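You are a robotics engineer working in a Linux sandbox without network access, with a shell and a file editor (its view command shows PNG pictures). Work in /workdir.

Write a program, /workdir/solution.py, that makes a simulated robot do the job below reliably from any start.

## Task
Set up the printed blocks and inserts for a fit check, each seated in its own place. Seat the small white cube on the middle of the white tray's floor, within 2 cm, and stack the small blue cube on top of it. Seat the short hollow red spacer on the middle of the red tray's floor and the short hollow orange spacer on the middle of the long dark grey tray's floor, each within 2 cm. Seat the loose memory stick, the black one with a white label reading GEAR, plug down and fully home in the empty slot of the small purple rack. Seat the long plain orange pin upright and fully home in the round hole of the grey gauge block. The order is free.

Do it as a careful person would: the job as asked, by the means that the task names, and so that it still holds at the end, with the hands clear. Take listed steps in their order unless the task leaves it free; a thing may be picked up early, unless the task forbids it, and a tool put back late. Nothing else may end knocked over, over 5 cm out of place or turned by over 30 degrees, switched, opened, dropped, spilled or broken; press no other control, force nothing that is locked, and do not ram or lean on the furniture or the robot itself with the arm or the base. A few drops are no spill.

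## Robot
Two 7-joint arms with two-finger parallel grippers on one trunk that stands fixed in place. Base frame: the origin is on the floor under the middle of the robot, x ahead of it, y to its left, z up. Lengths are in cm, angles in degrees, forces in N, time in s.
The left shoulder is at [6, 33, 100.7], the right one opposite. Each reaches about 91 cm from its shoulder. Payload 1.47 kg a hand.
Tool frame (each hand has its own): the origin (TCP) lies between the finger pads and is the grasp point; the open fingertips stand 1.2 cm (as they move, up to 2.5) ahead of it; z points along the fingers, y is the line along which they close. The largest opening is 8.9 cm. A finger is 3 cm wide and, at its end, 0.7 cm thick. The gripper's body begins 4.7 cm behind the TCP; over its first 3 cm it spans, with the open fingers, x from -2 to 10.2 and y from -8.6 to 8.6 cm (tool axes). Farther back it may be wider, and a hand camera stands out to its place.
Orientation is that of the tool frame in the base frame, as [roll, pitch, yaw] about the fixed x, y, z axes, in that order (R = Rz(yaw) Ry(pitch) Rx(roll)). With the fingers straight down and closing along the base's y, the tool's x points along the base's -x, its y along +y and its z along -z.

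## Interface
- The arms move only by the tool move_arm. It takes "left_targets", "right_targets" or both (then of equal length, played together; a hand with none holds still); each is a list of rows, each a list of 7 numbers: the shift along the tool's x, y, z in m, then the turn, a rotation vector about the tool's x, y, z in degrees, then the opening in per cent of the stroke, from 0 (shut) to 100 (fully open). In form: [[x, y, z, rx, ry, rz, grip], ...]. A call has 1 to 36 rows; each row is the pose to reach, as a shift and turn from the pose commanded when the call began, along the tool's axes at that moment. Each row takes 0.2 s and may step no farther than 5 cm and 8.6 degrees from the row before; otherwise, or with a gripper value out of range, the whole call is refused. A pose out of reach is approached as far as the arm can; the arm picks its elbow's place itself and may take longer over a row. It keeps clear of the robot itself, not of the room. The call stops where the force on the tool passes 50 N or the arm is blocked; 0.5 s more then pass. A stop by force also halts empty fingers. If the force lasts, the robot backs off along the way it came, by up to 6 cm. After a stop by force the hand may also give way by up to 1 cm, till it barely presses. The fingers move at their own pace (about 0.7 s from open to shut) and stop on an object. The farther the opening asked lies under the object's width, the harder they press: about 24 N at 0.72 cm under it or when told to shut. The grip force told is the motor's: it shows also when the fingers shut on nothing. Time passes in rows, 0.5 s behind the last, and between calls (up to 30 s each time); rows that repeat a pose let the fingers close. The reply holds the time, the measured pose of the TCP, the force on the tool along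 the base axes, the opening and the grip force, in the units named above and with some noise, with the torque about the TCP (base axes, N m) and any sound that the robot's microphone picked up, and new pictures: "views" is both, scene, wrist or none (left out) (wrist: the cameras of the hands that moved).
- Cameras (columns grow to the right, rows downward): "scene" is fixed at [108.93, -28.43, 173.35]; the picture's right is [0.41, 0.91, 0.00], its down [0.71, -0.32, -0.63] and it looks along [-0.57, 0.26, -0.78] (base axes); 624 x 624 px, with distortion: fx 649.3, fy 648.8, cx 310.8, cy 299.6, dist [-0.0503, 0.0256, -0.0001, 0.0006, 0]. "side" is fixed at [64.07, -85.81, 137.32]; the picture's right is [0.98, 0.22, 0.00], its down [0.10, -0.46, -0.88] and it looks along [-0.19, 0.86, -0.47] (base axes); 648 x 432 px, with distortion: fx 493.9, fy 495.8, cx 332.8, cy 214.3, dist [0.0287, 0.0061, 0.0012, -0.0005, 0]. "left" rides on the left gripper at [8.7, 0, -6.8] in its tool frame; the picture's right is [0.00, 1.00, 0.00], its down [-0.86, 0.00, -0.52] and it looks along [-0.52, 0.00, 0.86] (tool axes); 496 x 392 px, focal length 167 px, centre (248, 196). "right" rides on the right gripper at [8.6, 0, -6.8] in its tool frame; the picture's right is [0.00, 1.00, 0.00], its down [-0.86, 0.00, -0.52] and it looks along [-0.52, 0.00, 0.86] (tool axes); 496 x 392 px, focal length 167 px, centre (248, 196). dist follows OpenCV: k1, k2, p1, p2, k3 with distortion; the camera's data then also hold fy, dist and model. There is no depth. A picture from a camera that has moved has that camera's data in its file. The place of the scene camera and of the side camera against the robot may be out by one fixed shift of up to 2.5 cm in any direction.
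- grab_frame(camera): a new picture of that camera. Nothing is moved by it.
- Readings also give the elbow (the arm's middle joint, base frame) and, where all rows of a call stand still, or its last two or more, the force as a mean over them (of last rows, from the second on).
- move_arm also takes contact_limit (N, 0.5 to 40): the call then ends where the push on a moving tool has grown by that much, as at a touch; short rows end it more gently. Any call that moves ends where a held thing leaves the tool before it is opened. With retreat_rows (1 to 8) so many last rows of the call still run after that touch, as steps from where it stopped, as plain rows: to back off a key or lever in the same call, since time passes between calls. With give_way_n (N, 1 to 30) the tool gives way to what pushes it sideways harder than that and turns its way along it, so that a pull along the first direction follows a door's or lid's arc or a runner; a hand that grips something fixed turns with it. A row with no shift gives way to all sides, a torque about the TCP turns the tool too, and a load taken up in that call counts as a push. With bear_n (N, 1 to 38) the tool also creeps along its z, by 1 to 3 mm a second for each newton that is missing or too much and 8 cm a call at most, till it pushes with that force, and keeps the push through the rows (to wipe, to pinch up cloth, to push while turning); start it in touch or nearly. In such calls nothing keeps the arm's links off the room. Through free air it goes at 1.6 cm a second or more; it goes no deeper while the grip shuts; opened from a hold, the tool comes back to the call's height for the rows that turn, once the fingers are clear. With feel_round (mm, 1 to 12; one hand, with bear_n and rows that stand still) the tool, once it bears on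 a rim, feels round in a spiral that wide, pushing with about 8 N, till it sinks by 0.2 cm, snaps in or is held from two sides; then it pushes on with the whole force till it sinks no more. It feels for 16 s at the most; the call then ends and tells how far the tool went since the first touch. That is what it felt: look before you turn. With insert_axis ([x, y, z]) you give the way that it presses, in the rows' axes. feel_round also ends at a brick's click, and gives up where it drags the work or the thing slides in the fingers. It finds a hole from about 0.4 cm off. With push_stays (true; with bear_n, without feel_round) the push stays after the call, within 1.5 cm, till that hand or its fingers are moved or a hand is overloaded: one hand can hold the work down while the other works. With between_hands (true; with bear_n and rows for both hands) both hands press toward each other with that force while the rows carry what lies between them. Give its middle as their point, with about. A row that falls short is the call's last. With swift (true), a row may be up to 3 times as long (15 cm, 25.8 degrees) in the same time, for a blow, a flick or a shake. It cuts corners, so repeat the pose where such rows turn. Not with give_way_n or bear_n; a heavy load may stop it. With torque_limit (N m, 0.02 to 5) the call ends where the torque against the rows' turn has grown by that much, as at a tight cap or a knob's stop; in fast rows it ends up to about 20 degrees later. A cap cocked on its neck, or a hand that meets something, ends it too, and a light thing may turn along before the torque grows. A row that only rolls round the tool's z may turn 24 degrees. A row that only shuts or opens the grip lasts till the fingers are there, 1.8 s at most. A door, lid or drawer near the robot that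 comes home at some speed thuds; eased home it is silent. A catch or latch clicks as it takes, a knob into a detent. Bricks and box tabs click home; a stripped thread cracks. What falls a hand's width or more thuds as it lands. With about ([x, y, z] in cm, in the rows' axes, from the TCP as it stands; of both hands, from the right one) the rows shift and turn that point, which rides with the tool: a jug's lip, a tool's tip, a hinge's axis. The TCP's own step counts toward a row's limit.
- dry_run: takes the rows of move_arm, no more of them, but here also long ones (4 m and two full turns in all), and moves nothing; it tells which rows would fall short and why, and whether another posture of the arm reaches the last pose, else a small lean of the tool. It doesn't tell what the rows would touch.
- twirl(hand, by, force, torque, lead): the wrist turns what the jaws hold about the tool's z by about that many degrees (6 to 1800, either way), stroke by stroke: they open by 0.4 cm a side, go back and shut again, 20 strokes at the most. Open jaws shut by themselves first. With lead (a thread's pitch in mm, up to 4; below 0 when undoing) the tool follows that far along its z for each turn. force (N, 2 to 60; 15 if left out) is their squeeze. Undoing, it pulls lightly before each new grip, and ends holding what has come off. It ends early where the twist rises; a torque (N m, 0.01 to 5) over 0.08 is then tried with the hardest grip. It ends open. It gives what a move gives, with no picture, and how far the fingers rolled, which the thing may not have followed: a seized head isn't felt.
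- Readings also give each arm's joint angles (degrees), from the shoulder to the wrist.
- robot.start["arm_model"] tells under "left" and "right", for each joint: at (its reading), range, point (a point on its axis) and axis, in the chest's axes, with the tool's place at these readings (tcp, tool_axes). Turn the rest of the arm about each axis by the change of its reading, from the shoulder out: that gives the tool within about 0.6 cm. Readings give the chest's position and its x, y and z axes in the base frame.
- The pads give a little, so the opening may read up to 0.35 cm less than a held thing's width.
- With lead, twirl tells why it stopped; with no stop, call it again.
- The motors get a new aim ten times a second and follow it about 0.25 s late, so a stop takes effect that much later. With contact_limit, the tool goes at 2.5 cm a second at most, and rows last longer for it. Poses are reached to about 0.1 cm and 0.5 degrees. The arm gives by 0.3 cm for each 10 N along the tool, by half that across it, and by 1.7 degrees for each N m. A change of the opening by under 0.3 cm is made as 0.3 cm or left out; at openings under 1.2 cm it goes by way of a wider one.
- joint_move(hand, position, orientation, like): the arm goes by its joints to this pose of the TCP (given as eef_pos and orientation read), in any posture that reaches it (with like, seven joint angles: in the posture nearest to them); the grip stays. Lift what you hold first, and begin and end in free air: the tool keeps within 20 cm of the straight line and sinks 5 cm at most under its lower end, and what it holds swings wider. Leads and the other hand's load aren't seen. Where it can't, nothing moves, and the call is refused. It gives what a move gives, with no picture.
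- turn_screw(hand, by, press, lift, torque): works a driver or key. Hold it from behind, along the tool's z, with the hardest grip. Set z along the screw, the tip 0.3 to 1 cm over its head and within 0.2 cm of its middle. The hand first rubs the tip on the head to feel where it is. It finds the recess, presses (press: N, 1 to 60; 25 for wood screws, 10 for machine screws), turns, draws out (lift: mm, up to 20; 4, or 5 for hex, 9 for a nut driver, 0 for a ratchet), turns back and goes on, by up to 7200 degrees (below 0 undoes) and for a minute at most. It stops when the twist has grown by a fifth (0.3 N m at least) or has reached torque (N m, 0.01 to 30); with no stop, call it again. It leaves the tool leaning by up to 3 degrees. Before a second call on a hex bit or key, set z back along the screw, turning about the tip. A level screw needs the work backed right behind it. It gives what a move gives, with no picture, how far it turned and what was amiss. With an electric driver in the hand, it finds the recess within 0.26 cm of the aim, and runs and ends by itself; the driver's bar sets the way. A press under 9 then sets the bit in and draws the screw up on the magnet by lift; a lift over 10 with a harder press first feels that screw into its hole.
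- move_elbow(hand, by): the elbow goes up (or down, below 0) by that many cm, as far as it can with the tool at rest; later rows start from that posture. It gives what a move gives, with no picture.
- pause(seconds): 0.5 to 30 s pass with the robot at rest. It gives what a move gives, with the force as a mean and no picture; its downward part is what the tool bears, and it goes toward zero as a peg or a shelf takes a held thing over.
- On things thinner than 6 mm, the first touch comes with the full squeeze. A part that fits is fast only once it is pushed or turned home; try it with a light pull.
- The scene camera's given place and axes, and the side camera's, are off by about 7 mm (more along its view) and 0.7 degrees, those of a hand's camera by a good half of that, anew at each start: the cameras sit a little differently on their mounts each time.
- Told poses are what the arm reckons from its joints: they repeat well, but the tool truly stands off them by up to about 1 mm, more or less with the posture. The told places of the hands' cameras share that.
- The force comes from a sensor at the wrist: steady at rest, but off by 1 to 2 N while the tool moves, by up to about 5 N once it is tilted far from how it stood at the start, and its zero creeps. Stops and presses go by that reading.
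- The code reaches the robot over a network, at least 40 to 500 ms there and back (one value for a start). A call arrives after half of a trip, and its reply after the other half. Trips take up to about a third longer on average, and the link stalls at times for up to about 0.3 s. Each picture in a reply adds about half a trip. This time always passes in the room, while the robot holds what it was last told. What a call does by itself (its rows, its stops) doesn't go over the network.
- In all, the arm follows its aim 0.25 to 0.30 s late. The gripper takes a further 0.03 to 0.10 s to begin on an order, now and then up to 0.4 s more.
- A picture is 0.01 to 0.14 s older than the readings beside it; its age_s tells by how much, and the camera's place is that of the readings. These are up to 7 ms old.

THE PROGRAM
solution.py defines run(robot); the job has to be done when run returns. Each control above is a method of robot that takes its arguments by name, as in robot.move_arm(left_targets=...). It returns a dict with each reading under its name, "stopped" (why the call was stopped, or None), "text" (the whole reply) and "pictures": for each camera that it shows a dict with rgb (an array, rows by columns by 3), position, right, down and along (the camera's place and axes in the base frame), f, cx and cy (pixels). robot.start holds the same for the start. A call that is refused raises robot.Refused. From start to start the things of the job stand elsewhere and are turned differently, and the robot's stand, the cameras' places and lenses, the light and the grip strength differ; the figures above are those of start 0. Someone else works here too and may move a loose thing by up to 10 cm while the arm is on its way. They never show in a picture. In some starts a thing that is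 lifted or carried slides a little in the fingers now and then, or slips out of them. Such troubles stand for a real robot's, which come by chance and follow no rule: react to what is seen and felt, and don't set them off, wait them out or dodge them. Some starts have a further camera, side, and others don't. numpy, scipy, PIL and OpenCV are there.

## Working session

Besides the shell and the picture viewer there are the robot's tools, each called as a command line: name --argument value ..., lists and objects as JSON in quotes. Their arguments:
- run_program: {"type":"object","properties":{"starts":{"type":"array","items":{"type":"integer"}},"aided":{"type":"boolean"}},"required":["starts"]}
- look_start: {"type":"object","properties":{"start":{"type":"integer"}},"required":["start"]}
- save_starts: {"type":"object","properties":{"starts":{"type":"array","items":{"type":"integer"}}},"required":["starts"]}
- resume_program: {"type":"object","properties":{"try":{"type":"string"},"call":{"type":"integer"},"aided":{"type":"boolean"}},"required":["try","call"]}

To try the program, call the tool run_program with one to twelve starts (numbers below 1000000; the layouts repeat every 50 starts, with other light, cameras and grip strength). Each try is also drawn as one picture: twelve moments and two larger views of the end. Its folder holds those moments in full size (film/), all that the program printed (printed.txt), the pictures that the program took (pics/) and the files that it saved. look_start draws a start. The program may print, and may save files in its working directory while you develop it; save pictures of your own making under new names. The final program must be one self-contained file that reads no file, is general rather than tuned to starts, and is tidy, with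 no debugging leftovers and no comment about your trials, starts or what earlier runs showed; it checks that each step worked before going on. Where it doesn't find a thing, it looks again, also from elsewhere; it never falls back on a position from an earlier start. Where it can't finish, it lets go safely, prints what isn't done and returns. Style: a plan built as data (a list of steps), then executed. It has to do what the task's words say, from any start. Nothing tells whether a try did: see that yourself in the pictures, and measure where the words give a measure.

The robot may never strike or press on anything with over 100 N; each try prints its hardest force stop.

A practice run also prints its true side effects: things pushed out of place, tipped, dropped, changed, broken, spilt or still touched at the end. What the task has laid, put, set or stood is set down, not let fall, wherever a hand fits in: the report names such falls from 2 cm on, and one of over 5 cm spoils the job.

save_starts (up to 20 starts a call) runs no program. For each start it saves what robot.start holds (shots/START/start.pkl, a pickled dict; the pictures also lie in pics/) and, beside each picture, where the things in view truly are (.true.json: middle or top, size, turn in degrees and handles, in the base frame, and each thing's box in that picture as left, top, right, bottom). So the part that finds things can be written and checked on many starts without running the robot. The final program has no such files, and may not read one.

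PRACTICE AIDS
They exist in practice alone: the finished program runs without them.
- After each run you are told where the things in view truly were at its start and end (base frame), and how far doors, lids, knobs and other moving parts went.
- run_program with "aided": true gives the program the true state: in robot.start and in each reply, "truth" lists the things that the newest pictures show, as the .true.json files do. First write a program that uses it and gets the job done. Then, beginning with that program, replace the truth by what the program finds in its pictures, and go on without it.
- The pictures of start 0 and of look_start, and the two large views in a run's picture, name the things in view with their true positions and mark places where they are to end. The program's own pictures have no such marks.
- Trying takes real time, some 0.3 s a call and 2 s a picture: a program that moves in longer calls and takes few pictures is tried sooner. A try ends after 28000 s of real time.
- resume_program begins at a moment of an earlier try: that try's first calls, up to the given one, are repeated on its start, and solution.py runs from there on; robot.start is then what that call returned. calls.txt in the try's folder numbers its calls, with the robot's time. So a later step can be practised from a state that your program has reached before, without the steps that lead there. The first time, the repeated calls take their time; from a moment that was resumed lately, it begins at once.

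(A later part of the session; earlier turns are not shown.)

View /workdir/runs/002_start0/film.png

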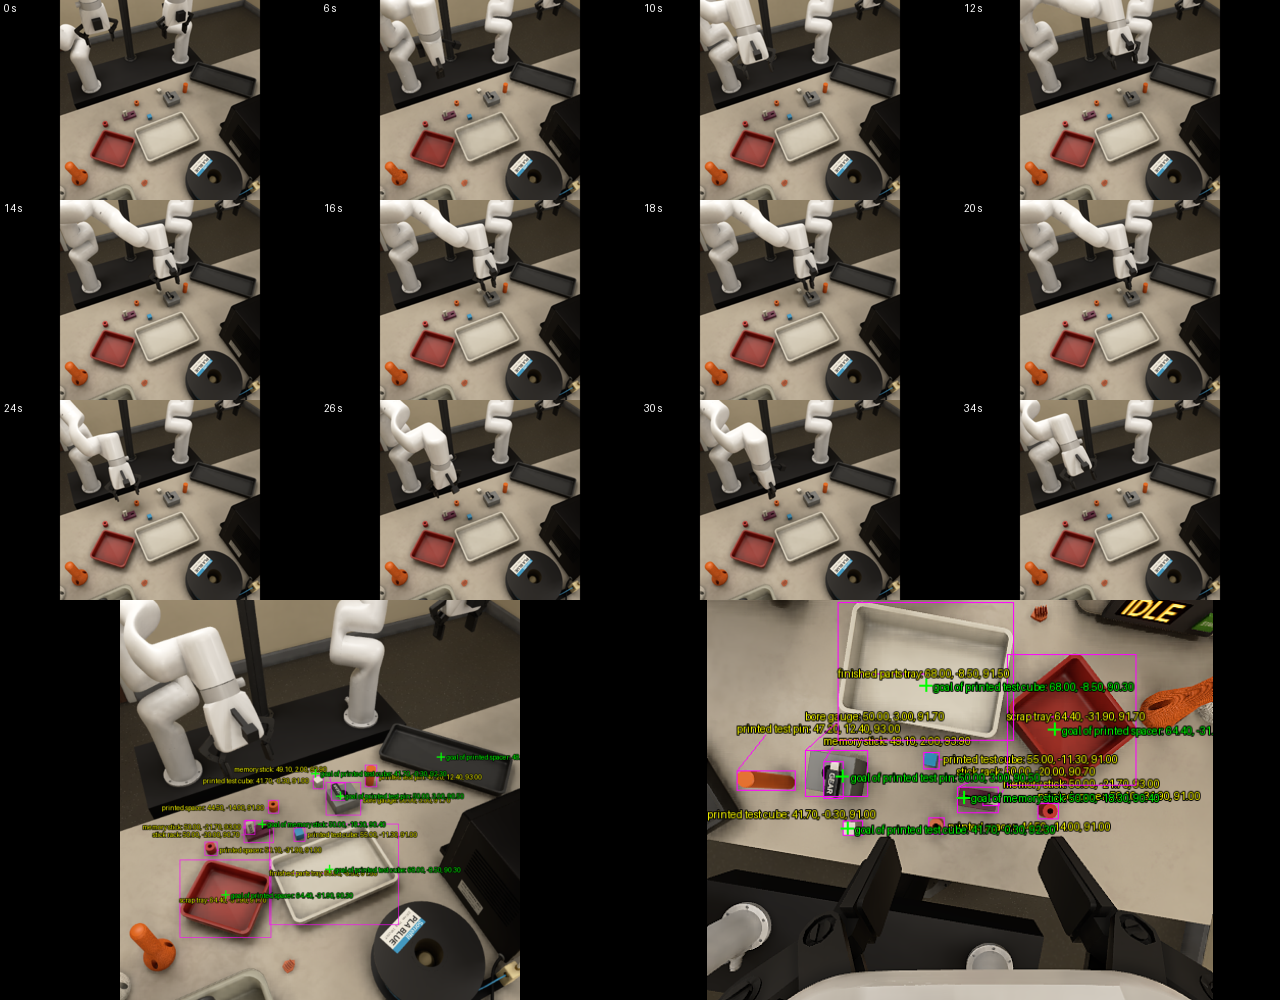

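```bash
cd /workdir; cat > dev/grid.py <<'E'
import sys,cv2,numpy as np
out=sys.argv[1]; n=int(sys.argv[2]); sc=float(sys.argv[3])
ims=[]
for f in sys.argv[4:]:
    im=cv2.imread(f); im=cv2.resize(im,None,fx=sc,fy=sc,interpolation=cv2.INTER_CUBIC if sc>1 else cv2.INTER_AREA)
    cv2.putText(im,f.split('/')[-1][:-4],(5,20),0,0.6,(0,255,0),2); ims.append(im)
H=max(i.shape[0] for i in ims);W=max(i.shape[1] for i in ims)
M=np.zeros(((len(ims)+n-1)//n*H,n*W,3),np.uint8)
for k,i in enumerate(ims): M[k//n*H:k//n*H+i.shape[0],k%n*W:k%n*W+i.shape[1]]=i
cv2.imwrite(out,M)
E
P=runs/002_start0/pics; python3 dev/grid.py dev/g.png 2 2 $P/006_right.png $P/008_right.png $P/011_right.png $P/012_right.png; python3 dev/grid.py dev/g2.png 2 1.5 $P/006_scene.png $P/008_scene.png $P/012_scene.png $P/013_scene.png
```

```text
(no output)
```

View /workdir/dev/g.png

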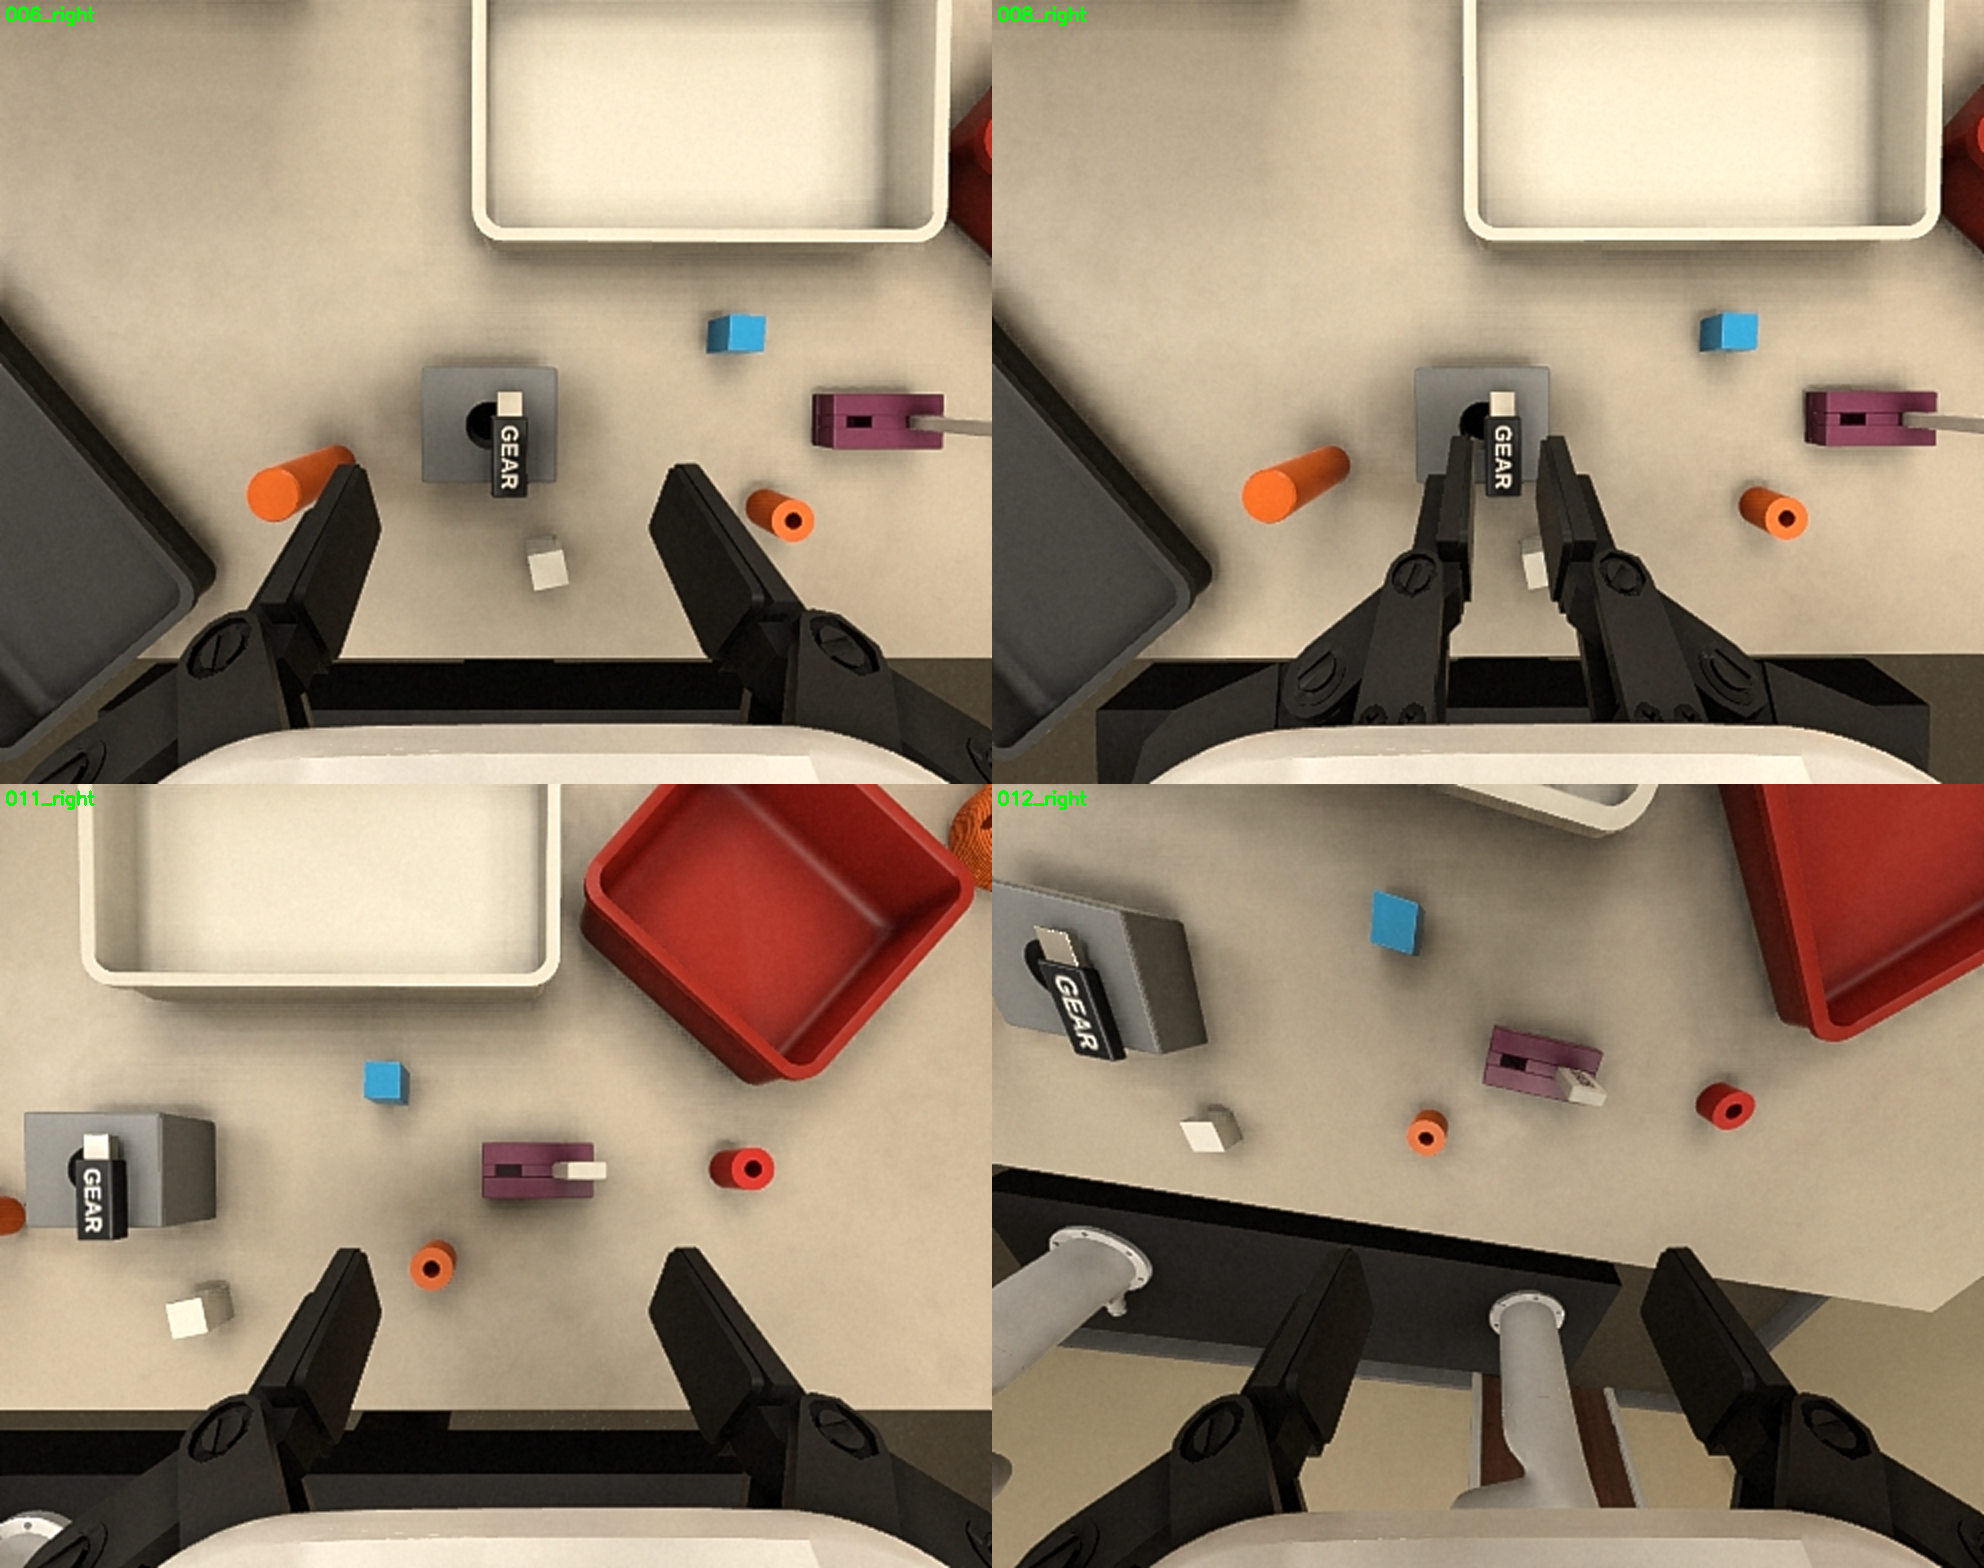

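View /workdir/dev/g2.png

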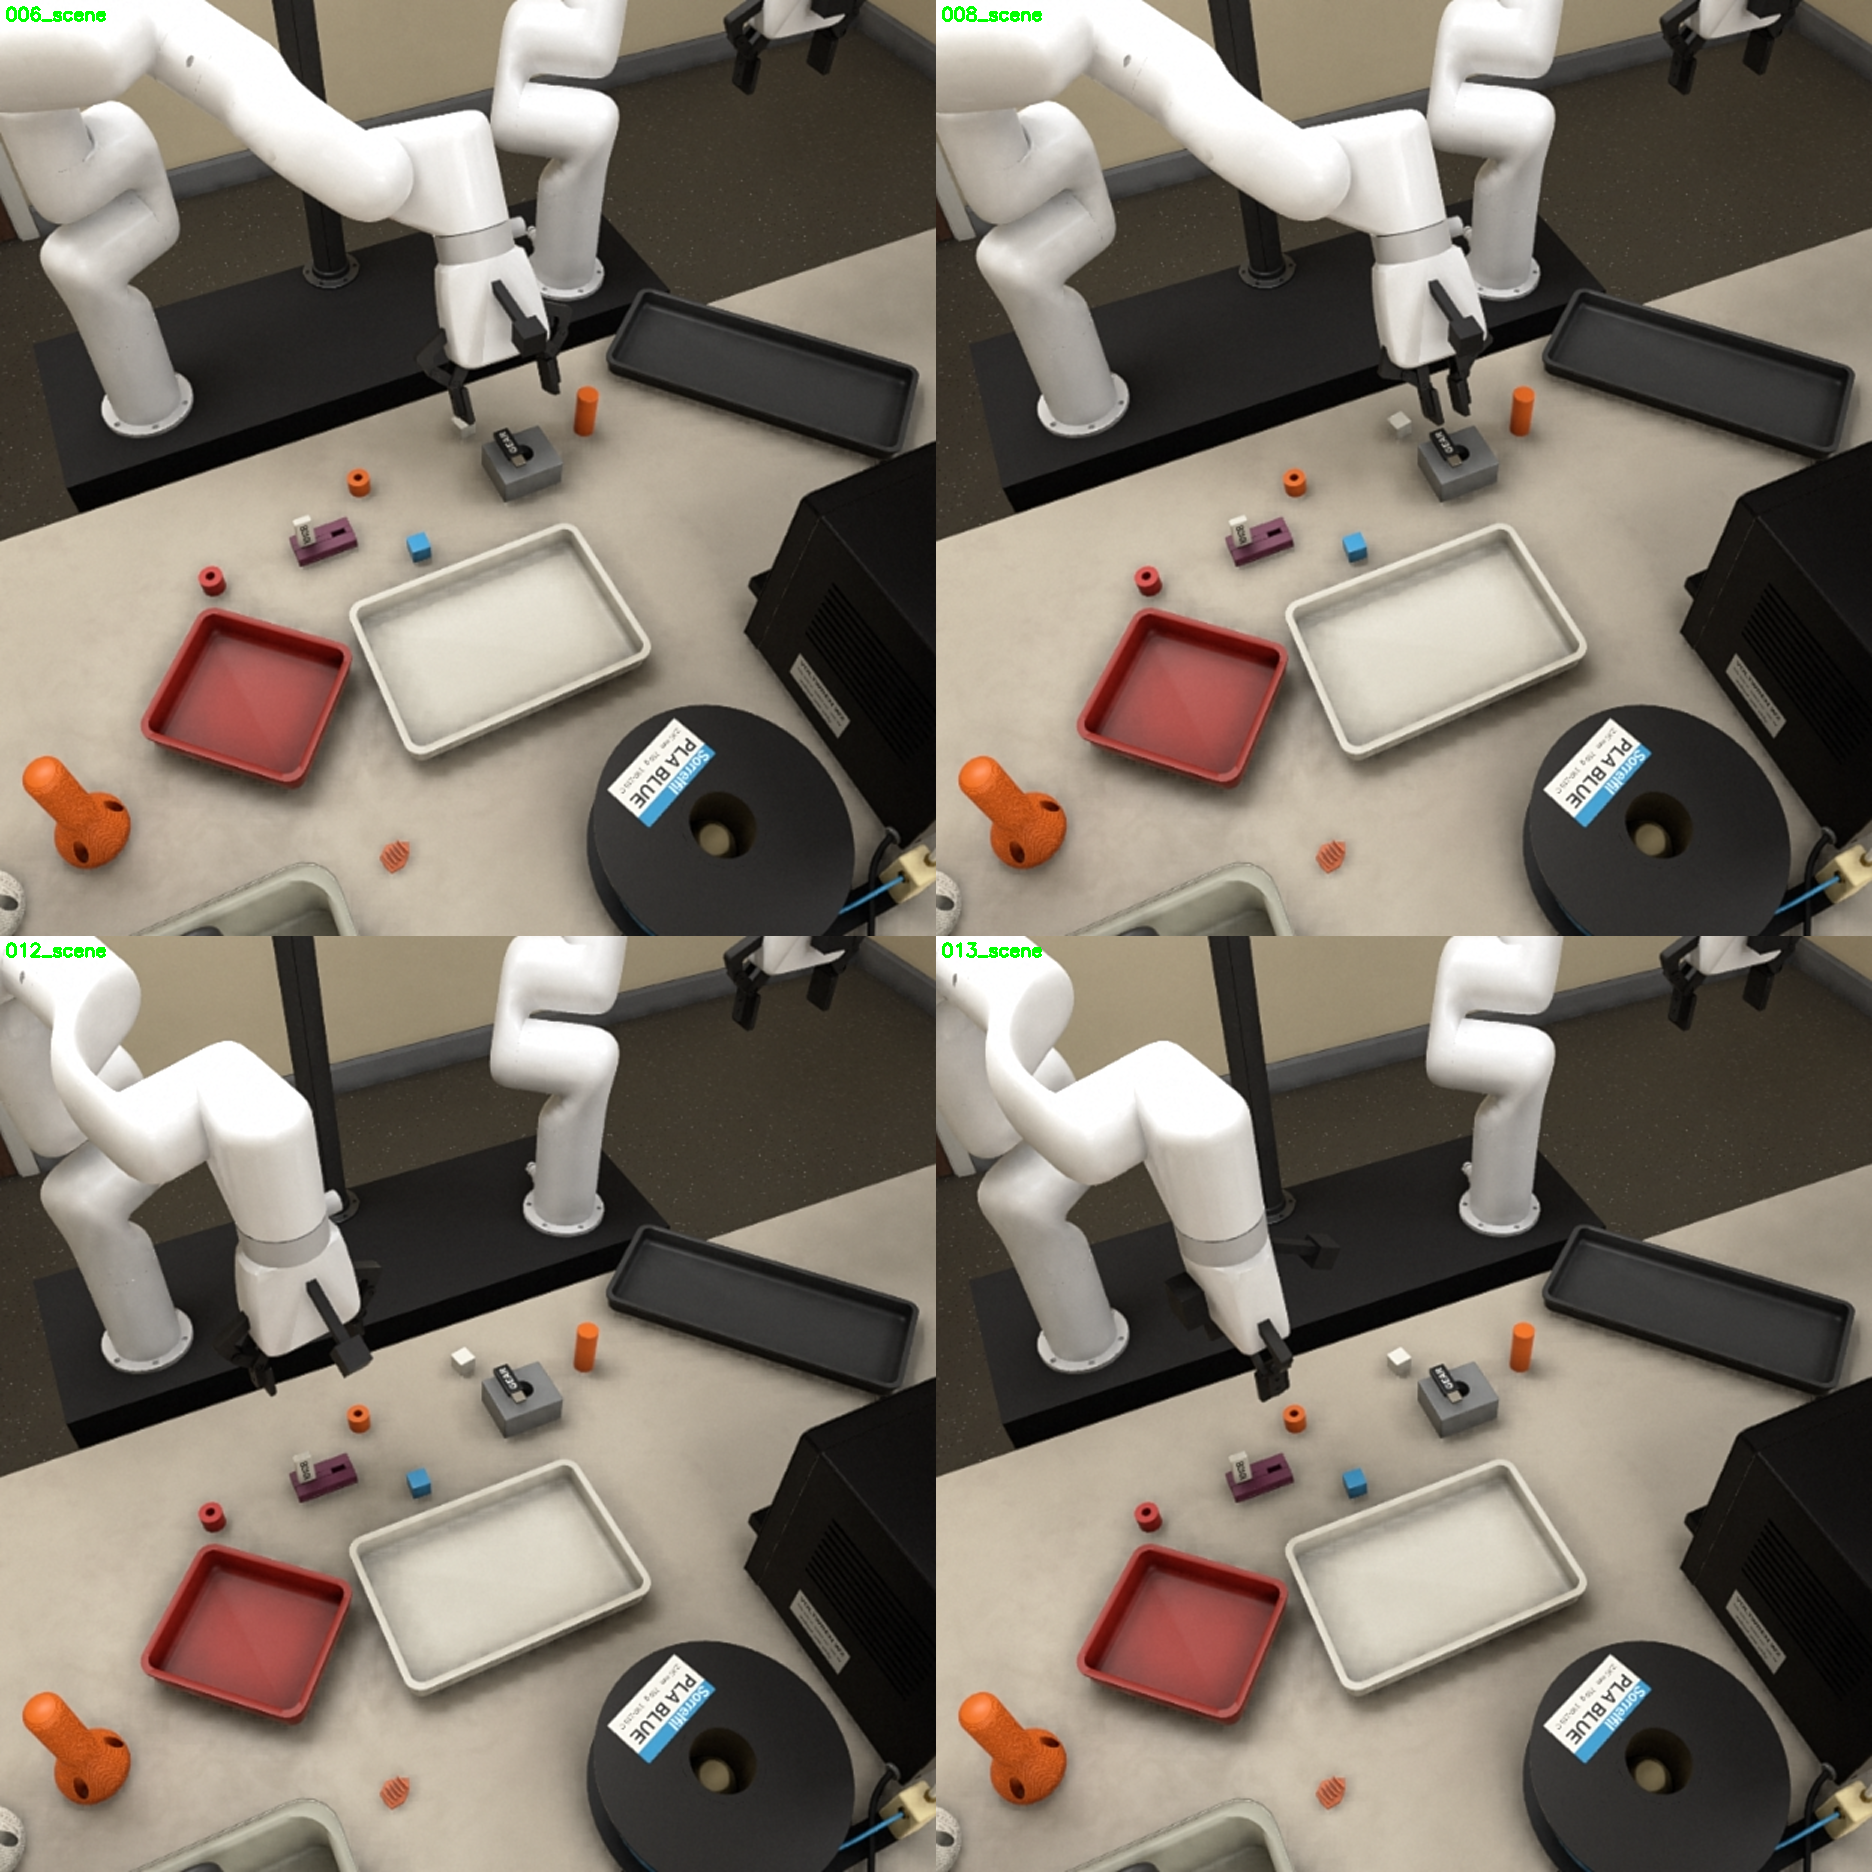

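```bash
cd /workdir; cat > dev/t1.py <<'E'
import pickle,numpy as np
from scipy.spatial.transform import Rotation as Ro
log=pickle.load(open('runs/002_start0/log.pkl','rb'))
for d in log:
    if 'right' not in d['pictures']: continue
    h='right'
    R=Ro.from_euler('xyz',d[h+'_orientation'],degrees=True).as_matrix()
    p=d['pictures'][h]
    C=np.column_stack([p['right'],p['down'],p['along']])
    print((R.T@(p['position']-d[h+'_eef_pos'])).round(3),Ro.from_matrix(R.T@C).as_euler('xyz',degrees=True).round(2),p['age_s'],list(p), list(d['pictures']))
E
python3 dev/t1.py
```

```text
[ 8.73 -0.05 -6.77] [-31.08   0.    89.94] 0.121 ['position', 'right', 'down', 'along', 'f', 'cx', 'cy', 'age_s', 'rgb'] ['scene', 'right', 'left', 'side']
[ 8.596  0.039 -6.82 ] [-3.119e+01 -3.000e-02  9.001e+01] 0.094 ['position', 'right', 'down', 'along', 'f', 'cx', 'cy', 'age_s', 'rgb'] ['scene', 'right']
[ 8.593  0.049 -6.812] [-3.116e+01  2.000e-02  8.998e+01] 0.121 ['position', 'right', 'down', 'along', 'f', 'cx', 'cy', 'age_s', 'rgb'] ['scene', 'right']
[ 8.61   0.079 -6.806] [-3.121e+01 -4.000e-02  8.993e+01] 0.089 ['position', 'right', 'down', 'along', 'f', 'cx', 'cy', 'age_s', 'rgb'] ['scene', 'right']
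[ 8.597  0.082 -6.813] [-3.118e+01  7.000e-02  9.001e+01] 0.101 ['position', 'right', 'down', 'along', 'f', 'cx', 'cy', 'age_s', 'rgb'] ['scene', 'right']
[ 8.606  0.029 -6.79 ] [-3.120e+01 -2.000e-02  8.999e+01] 0.112 ['position', 'right', 'down', 'along', 'f', 'cx', 'cy', 'age_s', 'rgb'] ['scene', 'right']
[ 8.602  0.049 -6.803] [-3.120e+01 -2.000e-02  8.999e+01] 0.117 ['position', 'right', 'down', 'along', 'f', 'cx', 'cy', 'age_s', 'rgb'] ['scene', 'right']
[ 8.571  0.03  -6.806] [-3.111e+01  2.000e-02  9.000e+01] 0.113 ['position', 'right', 'down', 'along', 'f', 'cx', 'cy', 'age_s', 'rgb'] ['scene', 'right']
[ 8.58e+00  5.00e-03 -6.77e+00] [-3.117e+01  3.000e-02  8.995e+01] 0.114 ['position', 'right', 'down', 'along', 'f', 'cx', 'cy', 'age_s', 'rgb'] ['scene', 'right']
[ 8.654 -0.107 -6.77 ] [-3.120e+01 -3.000e-02  8.998e+01] 0.093 ['position', 'right', 'down', 'along', 'f', 'cx', 'cy', 'age_s', 'rgb'] ['scene', 'right']
```

```bash
cd /workdir; cat > dev/ov.py <<'E'
import pickle,numpy as np,cv2
from scipy.spatial.transform import Rotation as Ro
def proj(p,X):
    C=np.column_stack([p['right'],p['down'],p['along']]); c=(X-p['position'])@C
    x,y=c[:,0]/c[:,2],c[:,1]/c[:,2]
    if 'dist' in p:
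        k=p['dist']; r=x*x+y*y; g=1+k[0]*r+k[1]*r*r; x,y=x*g,y*g
    return np.stack([p['f']*x+p['cx'],p.get('fy',p['f'])*y+p['cy']],1)
ims=[]
for s,cam,h in [(5,'scene','right'),(8,'scene','right'),(10,'scene','right'),(6,'scene','right'),(7,'scene','right'),(18,'scene','left')]:
    d=pickle.load(open(f'shots/{s}/start.pkl','rb')); p=d['pictures'][cam]
    R=Ro.from_euler('xyz',d[h+'_orientation'],degrees=True).as_matrix(); t=np.array(d[h+'_eef_pos'])
    im=cv2.resize(p['rgb'][:,:,::-1],None,fx=3,fy=3,interpolation=cv2.INTER_CUBIC)
    im=(255*(im/255.)**0.6).astype(np.uint8)
    side=abs((p['position']-t)@R[:,1])>abs((p['position']-t)@R[:,0])
    for a in range(-10,13,2):
        for z in range(-20,5,2):
            X=np.array([[a,0,z]]) if side else np.array([[0,a,z]])
            u=(proj(p,X@R.T+t)[0])*3
            cv2.circle(im,tuple(np.round(u).astype(int)),2 if (a and z%10) else 4,(0,0,255) if a==0 or z==0 else (0,200,0),-1)
    c=(proj(p,np.array([[0,0,-7]])@R.T+t)[0]*3).astype(int)
    im=cv2.copyMakeBorder(im,400,400,400,400,0)
    ims.append(im[c[1]+80:c[1]+720,c[0]+80:c[0]+720])
cv2.imwrite('dev/g.png',np.vstack([np.hstack(ims[:3]),np.hstack(ims[3:])]))
E
python3 dev/ov.py
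```

```text
(no output)
```

View /workdir/dev/g.png

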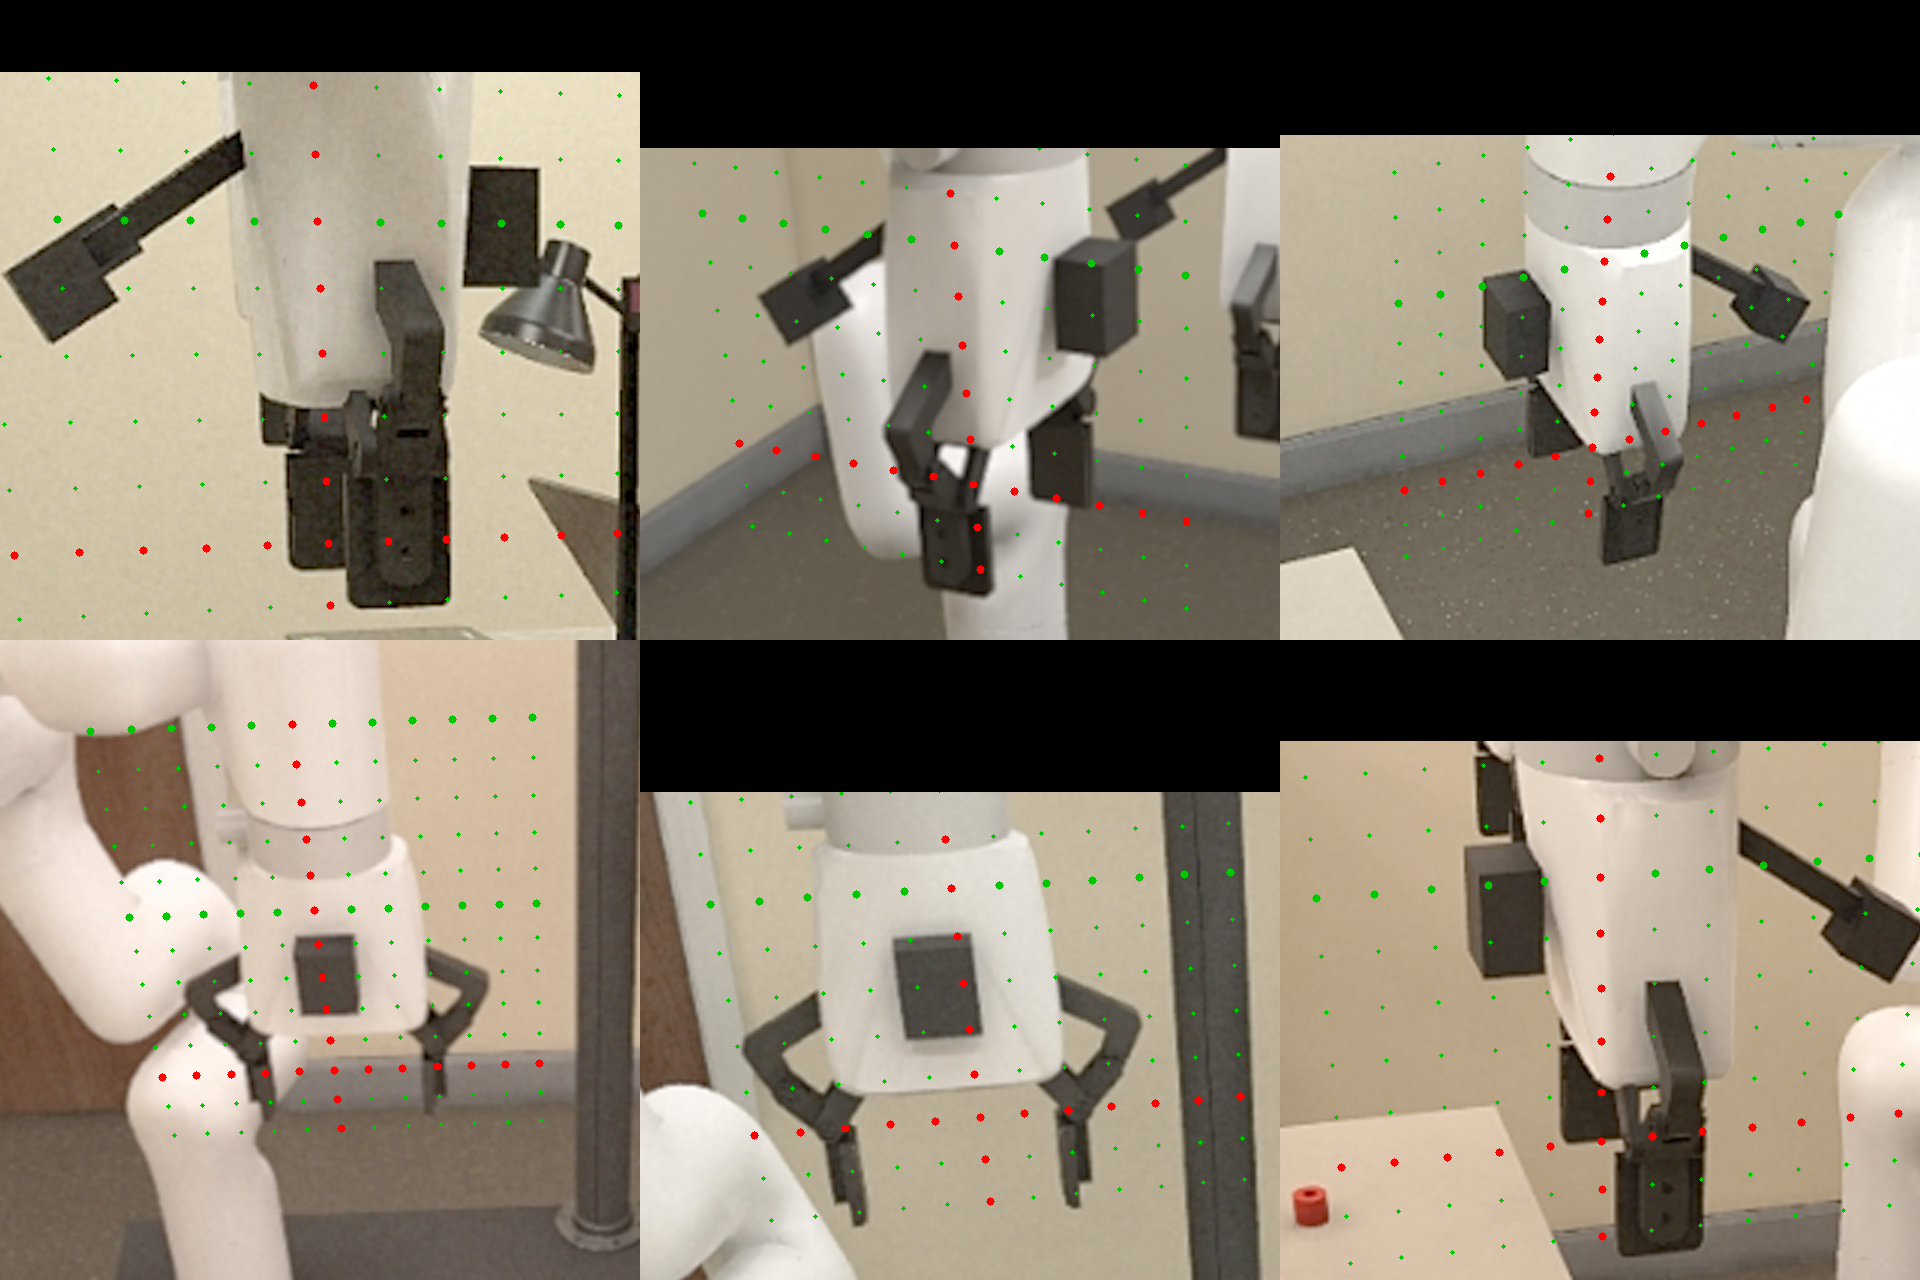

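```bash
cd /workdir; cat > dev/lib.py <<'E'
import os, sys, pickle, time
import numpy as np
from scipy.spatial.transform import Rotation as Ro
np.set_printoptions(precision=2,suppress=True,linewidth=200)
def tool_R(heading, lean):
    h=np.array([np.cos(np.radians(heading)),np.sin(np.radians(heading)),0]); Z=np.array([0,0,1.])
    c,s=np.cos(np.radians(lean)),np.sin(np.radians(lean))
    z=s*h-c*Z; x=c*h+s*Z
    return np.column_stack([x,np.cross(z,x),z])
class W: last=None; log=[]
class Arm:
    def __init__(s,robot,hand):
        s.r=robot; s.h=hand; W.last=robot.start; s.head=180 if hand=='right' else -180; s.lean=0; s.grip=100
        s.cp,s.cR=s.pose()
    def pose(s):
        return np.array(W.last[s.h+'_eef_pos']), Ro.from_euler('xyz',W.last[s.h+'_orientation'],degrees=True).as_matrix()
    def go(s,p=None,head=None,lean=None,grip=None,views=None,step=3.0,hold=0,tag='',**kw):
        head=s.head if head is None else head; lean=s.lean if lean is None else lean
        if grip is not None: s.grip=grip
        p0,R0=s.cp,s.cR; p=p0 if p is None else np.array(p,float)
        n=int(max(1,np.ceil(np.linalg.norm(p-p0)/step),np.ceil(np.hypot(head-s.head,lean-s.lean)/7.5)))
        rows=[]
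        for k in list(range(1,n+1))+[n]*hold:
            t=k/n
            R=tool_R(s.head+(head-s.head)*t,s.lean+(lean-s.lean)*t)
            rows.append([*(R0.T@(p-p0)*t/100),*Ro.from_matrix(R0.T@R).as_rotvec(degrees=True),s.grip])
        if views: kw['views']=views
        t0=time.time()
        W.last=r=s.r.move_arm(**{s.h+'_targets':[[float(v) for v in r] for r in rows]},**kw)
        s.head,s.lean=head,lean
        q,R=s.pose()
        s.cp,s.cR=(q,R) if r['stopped'] or 'bear_n' in kw else (p,tool_R(head,lean))
        print(len(W.log)+1,tag,s.h,'go',p,head,lean,'err',(q-p),Ro.from_matrix(tool_R(head,lean).T@R).as_rotvec(degrees=True),'stop',r['stopped'],'w',r[s.h+'_grip_width'],r[s.h+'_grasp_force'],'F',r[s.h+'_ft_force'],'j',r[s.h+'_joint angles'],'t',r['time'],round(time.time()-t0,1))
        extra={k:v for k,v in r.items() if not k.startswith(('left_','right_','chest','right joints','left joints')) and k not in('stopped','text','time','truth','pictures')}
        if extra: print('     ',extra)
        W.log.append(r)
        return r
def truth(name,r=None):
    return [t for t in (r or W.last).get('truth',[]) if t['name']==name]
def show(name):
    print('      TRUTH',[(t.get('centre'),t.get('yaw'),t.get('tilt')) for t in truth(name)])
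E
cat > solution.py <<'E'
import sys; sys.path.insert(0,'/workdir/dev')
from lib import *
def run(robot):
    L=Arm(robot,'left'); R=Arm(robot,'right')
    g=np.array(truth('bore gauge')[0]['centre']); rk=np.array(truth('stick rack')[0]['centre']); pin=np.array(truth('printed test pin')[0]['centre'])
    L.go([35,45,122])
    R.go([45,-20,118],head=90)
    R.go([42,-5,112],head=0,lean=50)
    R.go(hold=3); R.go(hold=3)
    a=50
    Rp=tool_R(0,a)
    sc=g+[-0.9,-1,0]; sc[2]=93.9
    corner=np.array([sc[0]-2.6+1.3,sc[1],93.5+0.12])
    tcp=corner-Rp@np.array([-1.5,0,2.5])
    R.go(tcp+[0,0,4],grip=36,views='both')
    R.go(tcp+[0,0,1])
    R.go(tcp-[0,0,0.4],step=0.05,contact_limit=3,views='both')
    show('memory stick')
    q,_=R.pose()
    R.go(q+[0,0,0.15])
    R.go(grip=0,hold=3,views='both'); show('memory stick')
    q,Rq=R.pose()
    inh=Rq.T@(sc+[2.6,0,0]-q)
    print('tip in hand',inh)
    R.go(q+[0,0,8],views='both'); show('memory stick')
    R.go([45,-12,108],head=90,lean=0,views='both'); show('memory stick')
    Rs=tool_R(180,a-90)
    slot=rk+[0,1.7,0]; slot[2]=91.4
    t2=slot-Rs@inh
    R.go(t2+[0,0,7],head=180,lean=a-90,views='both'); show('memory stick')
    R.go(t2+[0,0,0.5],views='both'); show('memory stick')
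    R.go(t2+[0,0,-1.3],step=0.06,contact_limit=5,views='both'); show('memory stick')
    R.go(grip=28,hold=2,views='both'); show('memory stick')
    R.go(R.cp+[-3,0,3],views='both'); show('memory stick')
    R.go([45,-25,115],head=90,lean=0,views='both'); show('memory stick')
    R.go([40,-45,120],head=0,lean=0)
    L.go([42,25,115],head=-90)
    L.go([pin[0],pin[1],104],head=-30,lean=0,grip=55,views='both')
    L.go([pin[0],pin[1],96.1])
    L.go(grip=0,hold=3,views='both'); show('printed test pin')
    L.go([pin[0],pin[1],102],views='both'); show('printed test pin')
    L.go([g[0]+0.15,g[1]+0.1,100.2],views='both'); show('printed test pin')
    L.go([g[0]+0.15,g[1]+0.1,98.8],step=0.05,contact_limit=3,views='both'); show('printed test pin')
    r=L.go(hold=2,bear_n=10,feel_round=4,views='both'); show('printed test pin');show('bore gauge')
    print(r['text'])
    L.go(grip=50,hold=2,views='both'); show('printed test pin')
    L.go(L.cp+[0,0,10],views='both'); show('printed test pin')
    pickle.dump(W.log,open('log.pkl','wb'))
E
```

```text
(no output)
```

run_program --starts '[0]' --aided true

```text
start 0: the program ran to its end; ended at 81 s after 29 calls; force stops 0; side effects: none; picture: runs/003_start0/film.png
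truly, at the start (base frame, cm): printed test cube middle [41.7, -0.3, 91.0], turned 11.0 degrees; finished parts tray top [68.0, -8.5, 90.3], turned -90.0 degrees; printed test cube middle [55.0, -11.3, 91.0], turned 88.0 degrees; printed spacer middle [50.1, -31.9, 91.0], turned 135.0 degrees; scrap tray top [64.4, -31.9, 90.3], turned -132.0 degrees; printed spacer middle [44.5, -14.0, 91.0], turned -17.0 degrees; small prints tray top [48.9, 35.3, 90.3], turned -140.0 degrees; memory stick middle [49.1, 2.0, 93.9], turned -90.0 degrees; left rack slot top [50.0, -18.3, 90.4], turned -90.0 degrees; printed test pin middle [47.2, 12.4, 93.0], turned -103.0 degrees; gauge bore top [50.0, 3.0, 90.5], turned -90.0 degrees; bore gauge middle [50.0, 3.0, 91.7], turned -90.0 degrees; memory stick middle [50.0, -21.7, 93.0], turned -90.0 degrees; stick rack middle [50.0, -20.0, 90.7], turned -90.0 degrees; small prints tray middle [48.9, 35.3, 91.2], turned -140.0 degrees; printer purge button middle [76.9, 16.5, 105.2], slid to -0.0 (shut 0.0, open 0.2)
truly, at the end (base frame, cm): printed test cube middle [41.7, -0.3, 91.0], turned 11.0 degrees; finished parts tray top [68.0, -8.5, 90.3], turned -90.0 degrees; printed test cube middle [55.0, -11.3, 91.0], turned 88.0 degrees; printed spacer middle [50.1, -31.9, 91.0], turned 135.0 degrees; scrap tray top [64.4, -31.9, 90.3], turned -132.0 degrees; printed spacer middle [44.5, -14.0, 91.0], turned -17.0 degrees; small prints tray top [48.9, 35.3, 90.3], turned -140.0 degrees; memory stick middle [46.5, -18.9, 91.1], turned 87.0 degrees; left rack slot top [50.0, -18.3, 90.4], turned -90.0 degrees; printed test pin middle [49.9, 3.1, 93.5], turned -102.0 degrees; gauge bore top [49.9, 3.1, 90.5], turned -90.0 degrees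; bore gauge middle [49.9, 3.1, 91.7], turned -90.0 degrees; finished parts tray middle [68.0, -8.5, 91.5], turned -90.0 degrees; stick rack middle [50.0, -20.0, 90.7], turned -90.0 degrees; memory stick middle [50.0, -21.7, 93.0], turned -90.0 degrees; printer purge button middle [76.9, 16.5, 105.2], slid to -0.0 (shut 0.0, open 0.2)
truly, parts that move: printer purge button slides from 0 (shut) to 2 (open) mm: -0 at the start, -0 to -0 on the way, -0 at the end; printer stop button slides from 0 (shut) to 2 (open) mm: -0 at the start, -0 to -0 on the way, -0 at the end; printer print button slides from 0 (shut) to 2 (open) mm: -0 at the start, -0 to -0 on the way, -0 at the end; printer heat button slides from 0 (shut) to 2 (open) mm: -0 at the start, -0 to -0 on the way, -0 at the end; printer load button slides from 0 (shut) to 2 (open) mm: -0 at the start, -0 to -0 on the way, -0 at the end; printer bed out button slides from 0 (shut) to 2 (open) mm: -0 at the start, -0 to -0 on the way, -0 at the end
stopped in row 19 (left hand): the force on the tool changed by as much as was asked; the commanded pose now lies on the row's line, as far along as the tool got w 2.4 24.0 F [-0.1, 0.2, 0.9] j [33.0, 11.1, 1.3, 98.5, -0.4, 70.4, 4.3] t 71.0 7.2
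      {'stopped in row 19 (left hand)': "the force on the tool changed by as much as was asked; the commanded pose now lies on the row's line, as far along as the tool got"}
      TRUTH [([50.1, 3.1, 96.5], -103.0, 0)]
27  left go [50.12  3.13 99.55] -30 0 err [-0.2  -0.04 -2.99] [ 0.2 -0.1 -0.4] stop stopped in row 3 (left hand): it sank and bears again, or is held from two sides; the commanded pose is now the measured one w 2.4 23.8 F [-0.4, 0.8, 1.0] j [32.9, 11.9, 1.6, 102.5, -0.5, 65.8, 5.0] t 76.5 9.9
      {'the left tool went since the first touch': [-0.24, 0.01, -2.99], 'stopped in row 3 (left hand)': 'it sank and bears again, or is held from two sides; the commanded pose is now the measured one'}
      TRUTH [([49.9, 3.1, 93.5], -102.0, 0)]
      TRUTH [([49.9, 3.1, 91.7], -90.0, 0)]
time: 76.5
left_eef_pos: [49.92, 3.09, 96.56]
left_orientation: [-179.8, 0.1, -29.6]
left_ft_force: [-0.4, 0.8, 1.0]
left_mean force: [-0.91, 1.03, 5.02]
left_torque: [-0.06, -0.02, 0.01]
left_grip_width: 2.4
left_grasp_force: 23.8
left_joint angles: [32.9, 11.9, 1.6, 102.5, -0.5, 65.8, 5.0]
left_elbow: [15.31, 26.78, 128.31]
right_eef_pos: [40.05, -44.9, 120.1]
right_orientation: [-180.0, 0.4, 0.1]
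right_ft_force: [-0.1, -0.2, 0.1]
right_mean force: [-0.36, -0.19, 0.11]
right_torque: [0.03, -0.01, 0.0]
right_grip_width: 2.48
right_grasp_force: 0.0
right_joint angles: [2.1, -17.4, -16.0, 94.7, -4.9, 102.4, -14.3]
right_elbow: [2.1, -34.6, 130.18]
left joints allow a turn about the tool's z of: [180.0, -170.0]
the left tool went since the first touch: [-0.24, 0.01, -2.99]
chest position: [-0.0, -0.0, 100.71]
chest axes: [[1.0, 0.0, 0.0], [0.0, 1.0, 0.0], [0.0, 0.0, 1.0]]
stopped in row 3 (left hand): it sank and bears again, or is held from two sides; the commanded pose is now the measured one
28  left go [49.92  3.09 96.56] -30 0 err [ 0.   -0.01 -0.01] [ 0.1 -0.1  0.1] stop None w 4.48 0.1 F [-0.4, 0.1, -0.1] j [32.9, 11.9, 1.6, 102.4, -0.5, 65.8, 4.5] t 78.2 3.2
      TRUTH [([49.9, 3.1, 93.5], -102.0, 0)]
29  left go [ 49.92   3.09 106.56] -30 0 err [ 0.04  0.03 -0.1 ] [ 0.1 -0.1  0.1] stop None w 4.48 0.0 F [-0.6, 0.6, 0.3] j [32.5, 10.7, 2.1, 87.7, -0.5, 81.8, 4.5] t 80.2 3.3
      TRUTH [([49.9, 3.1, 93.5], -102.0, 0)]
```

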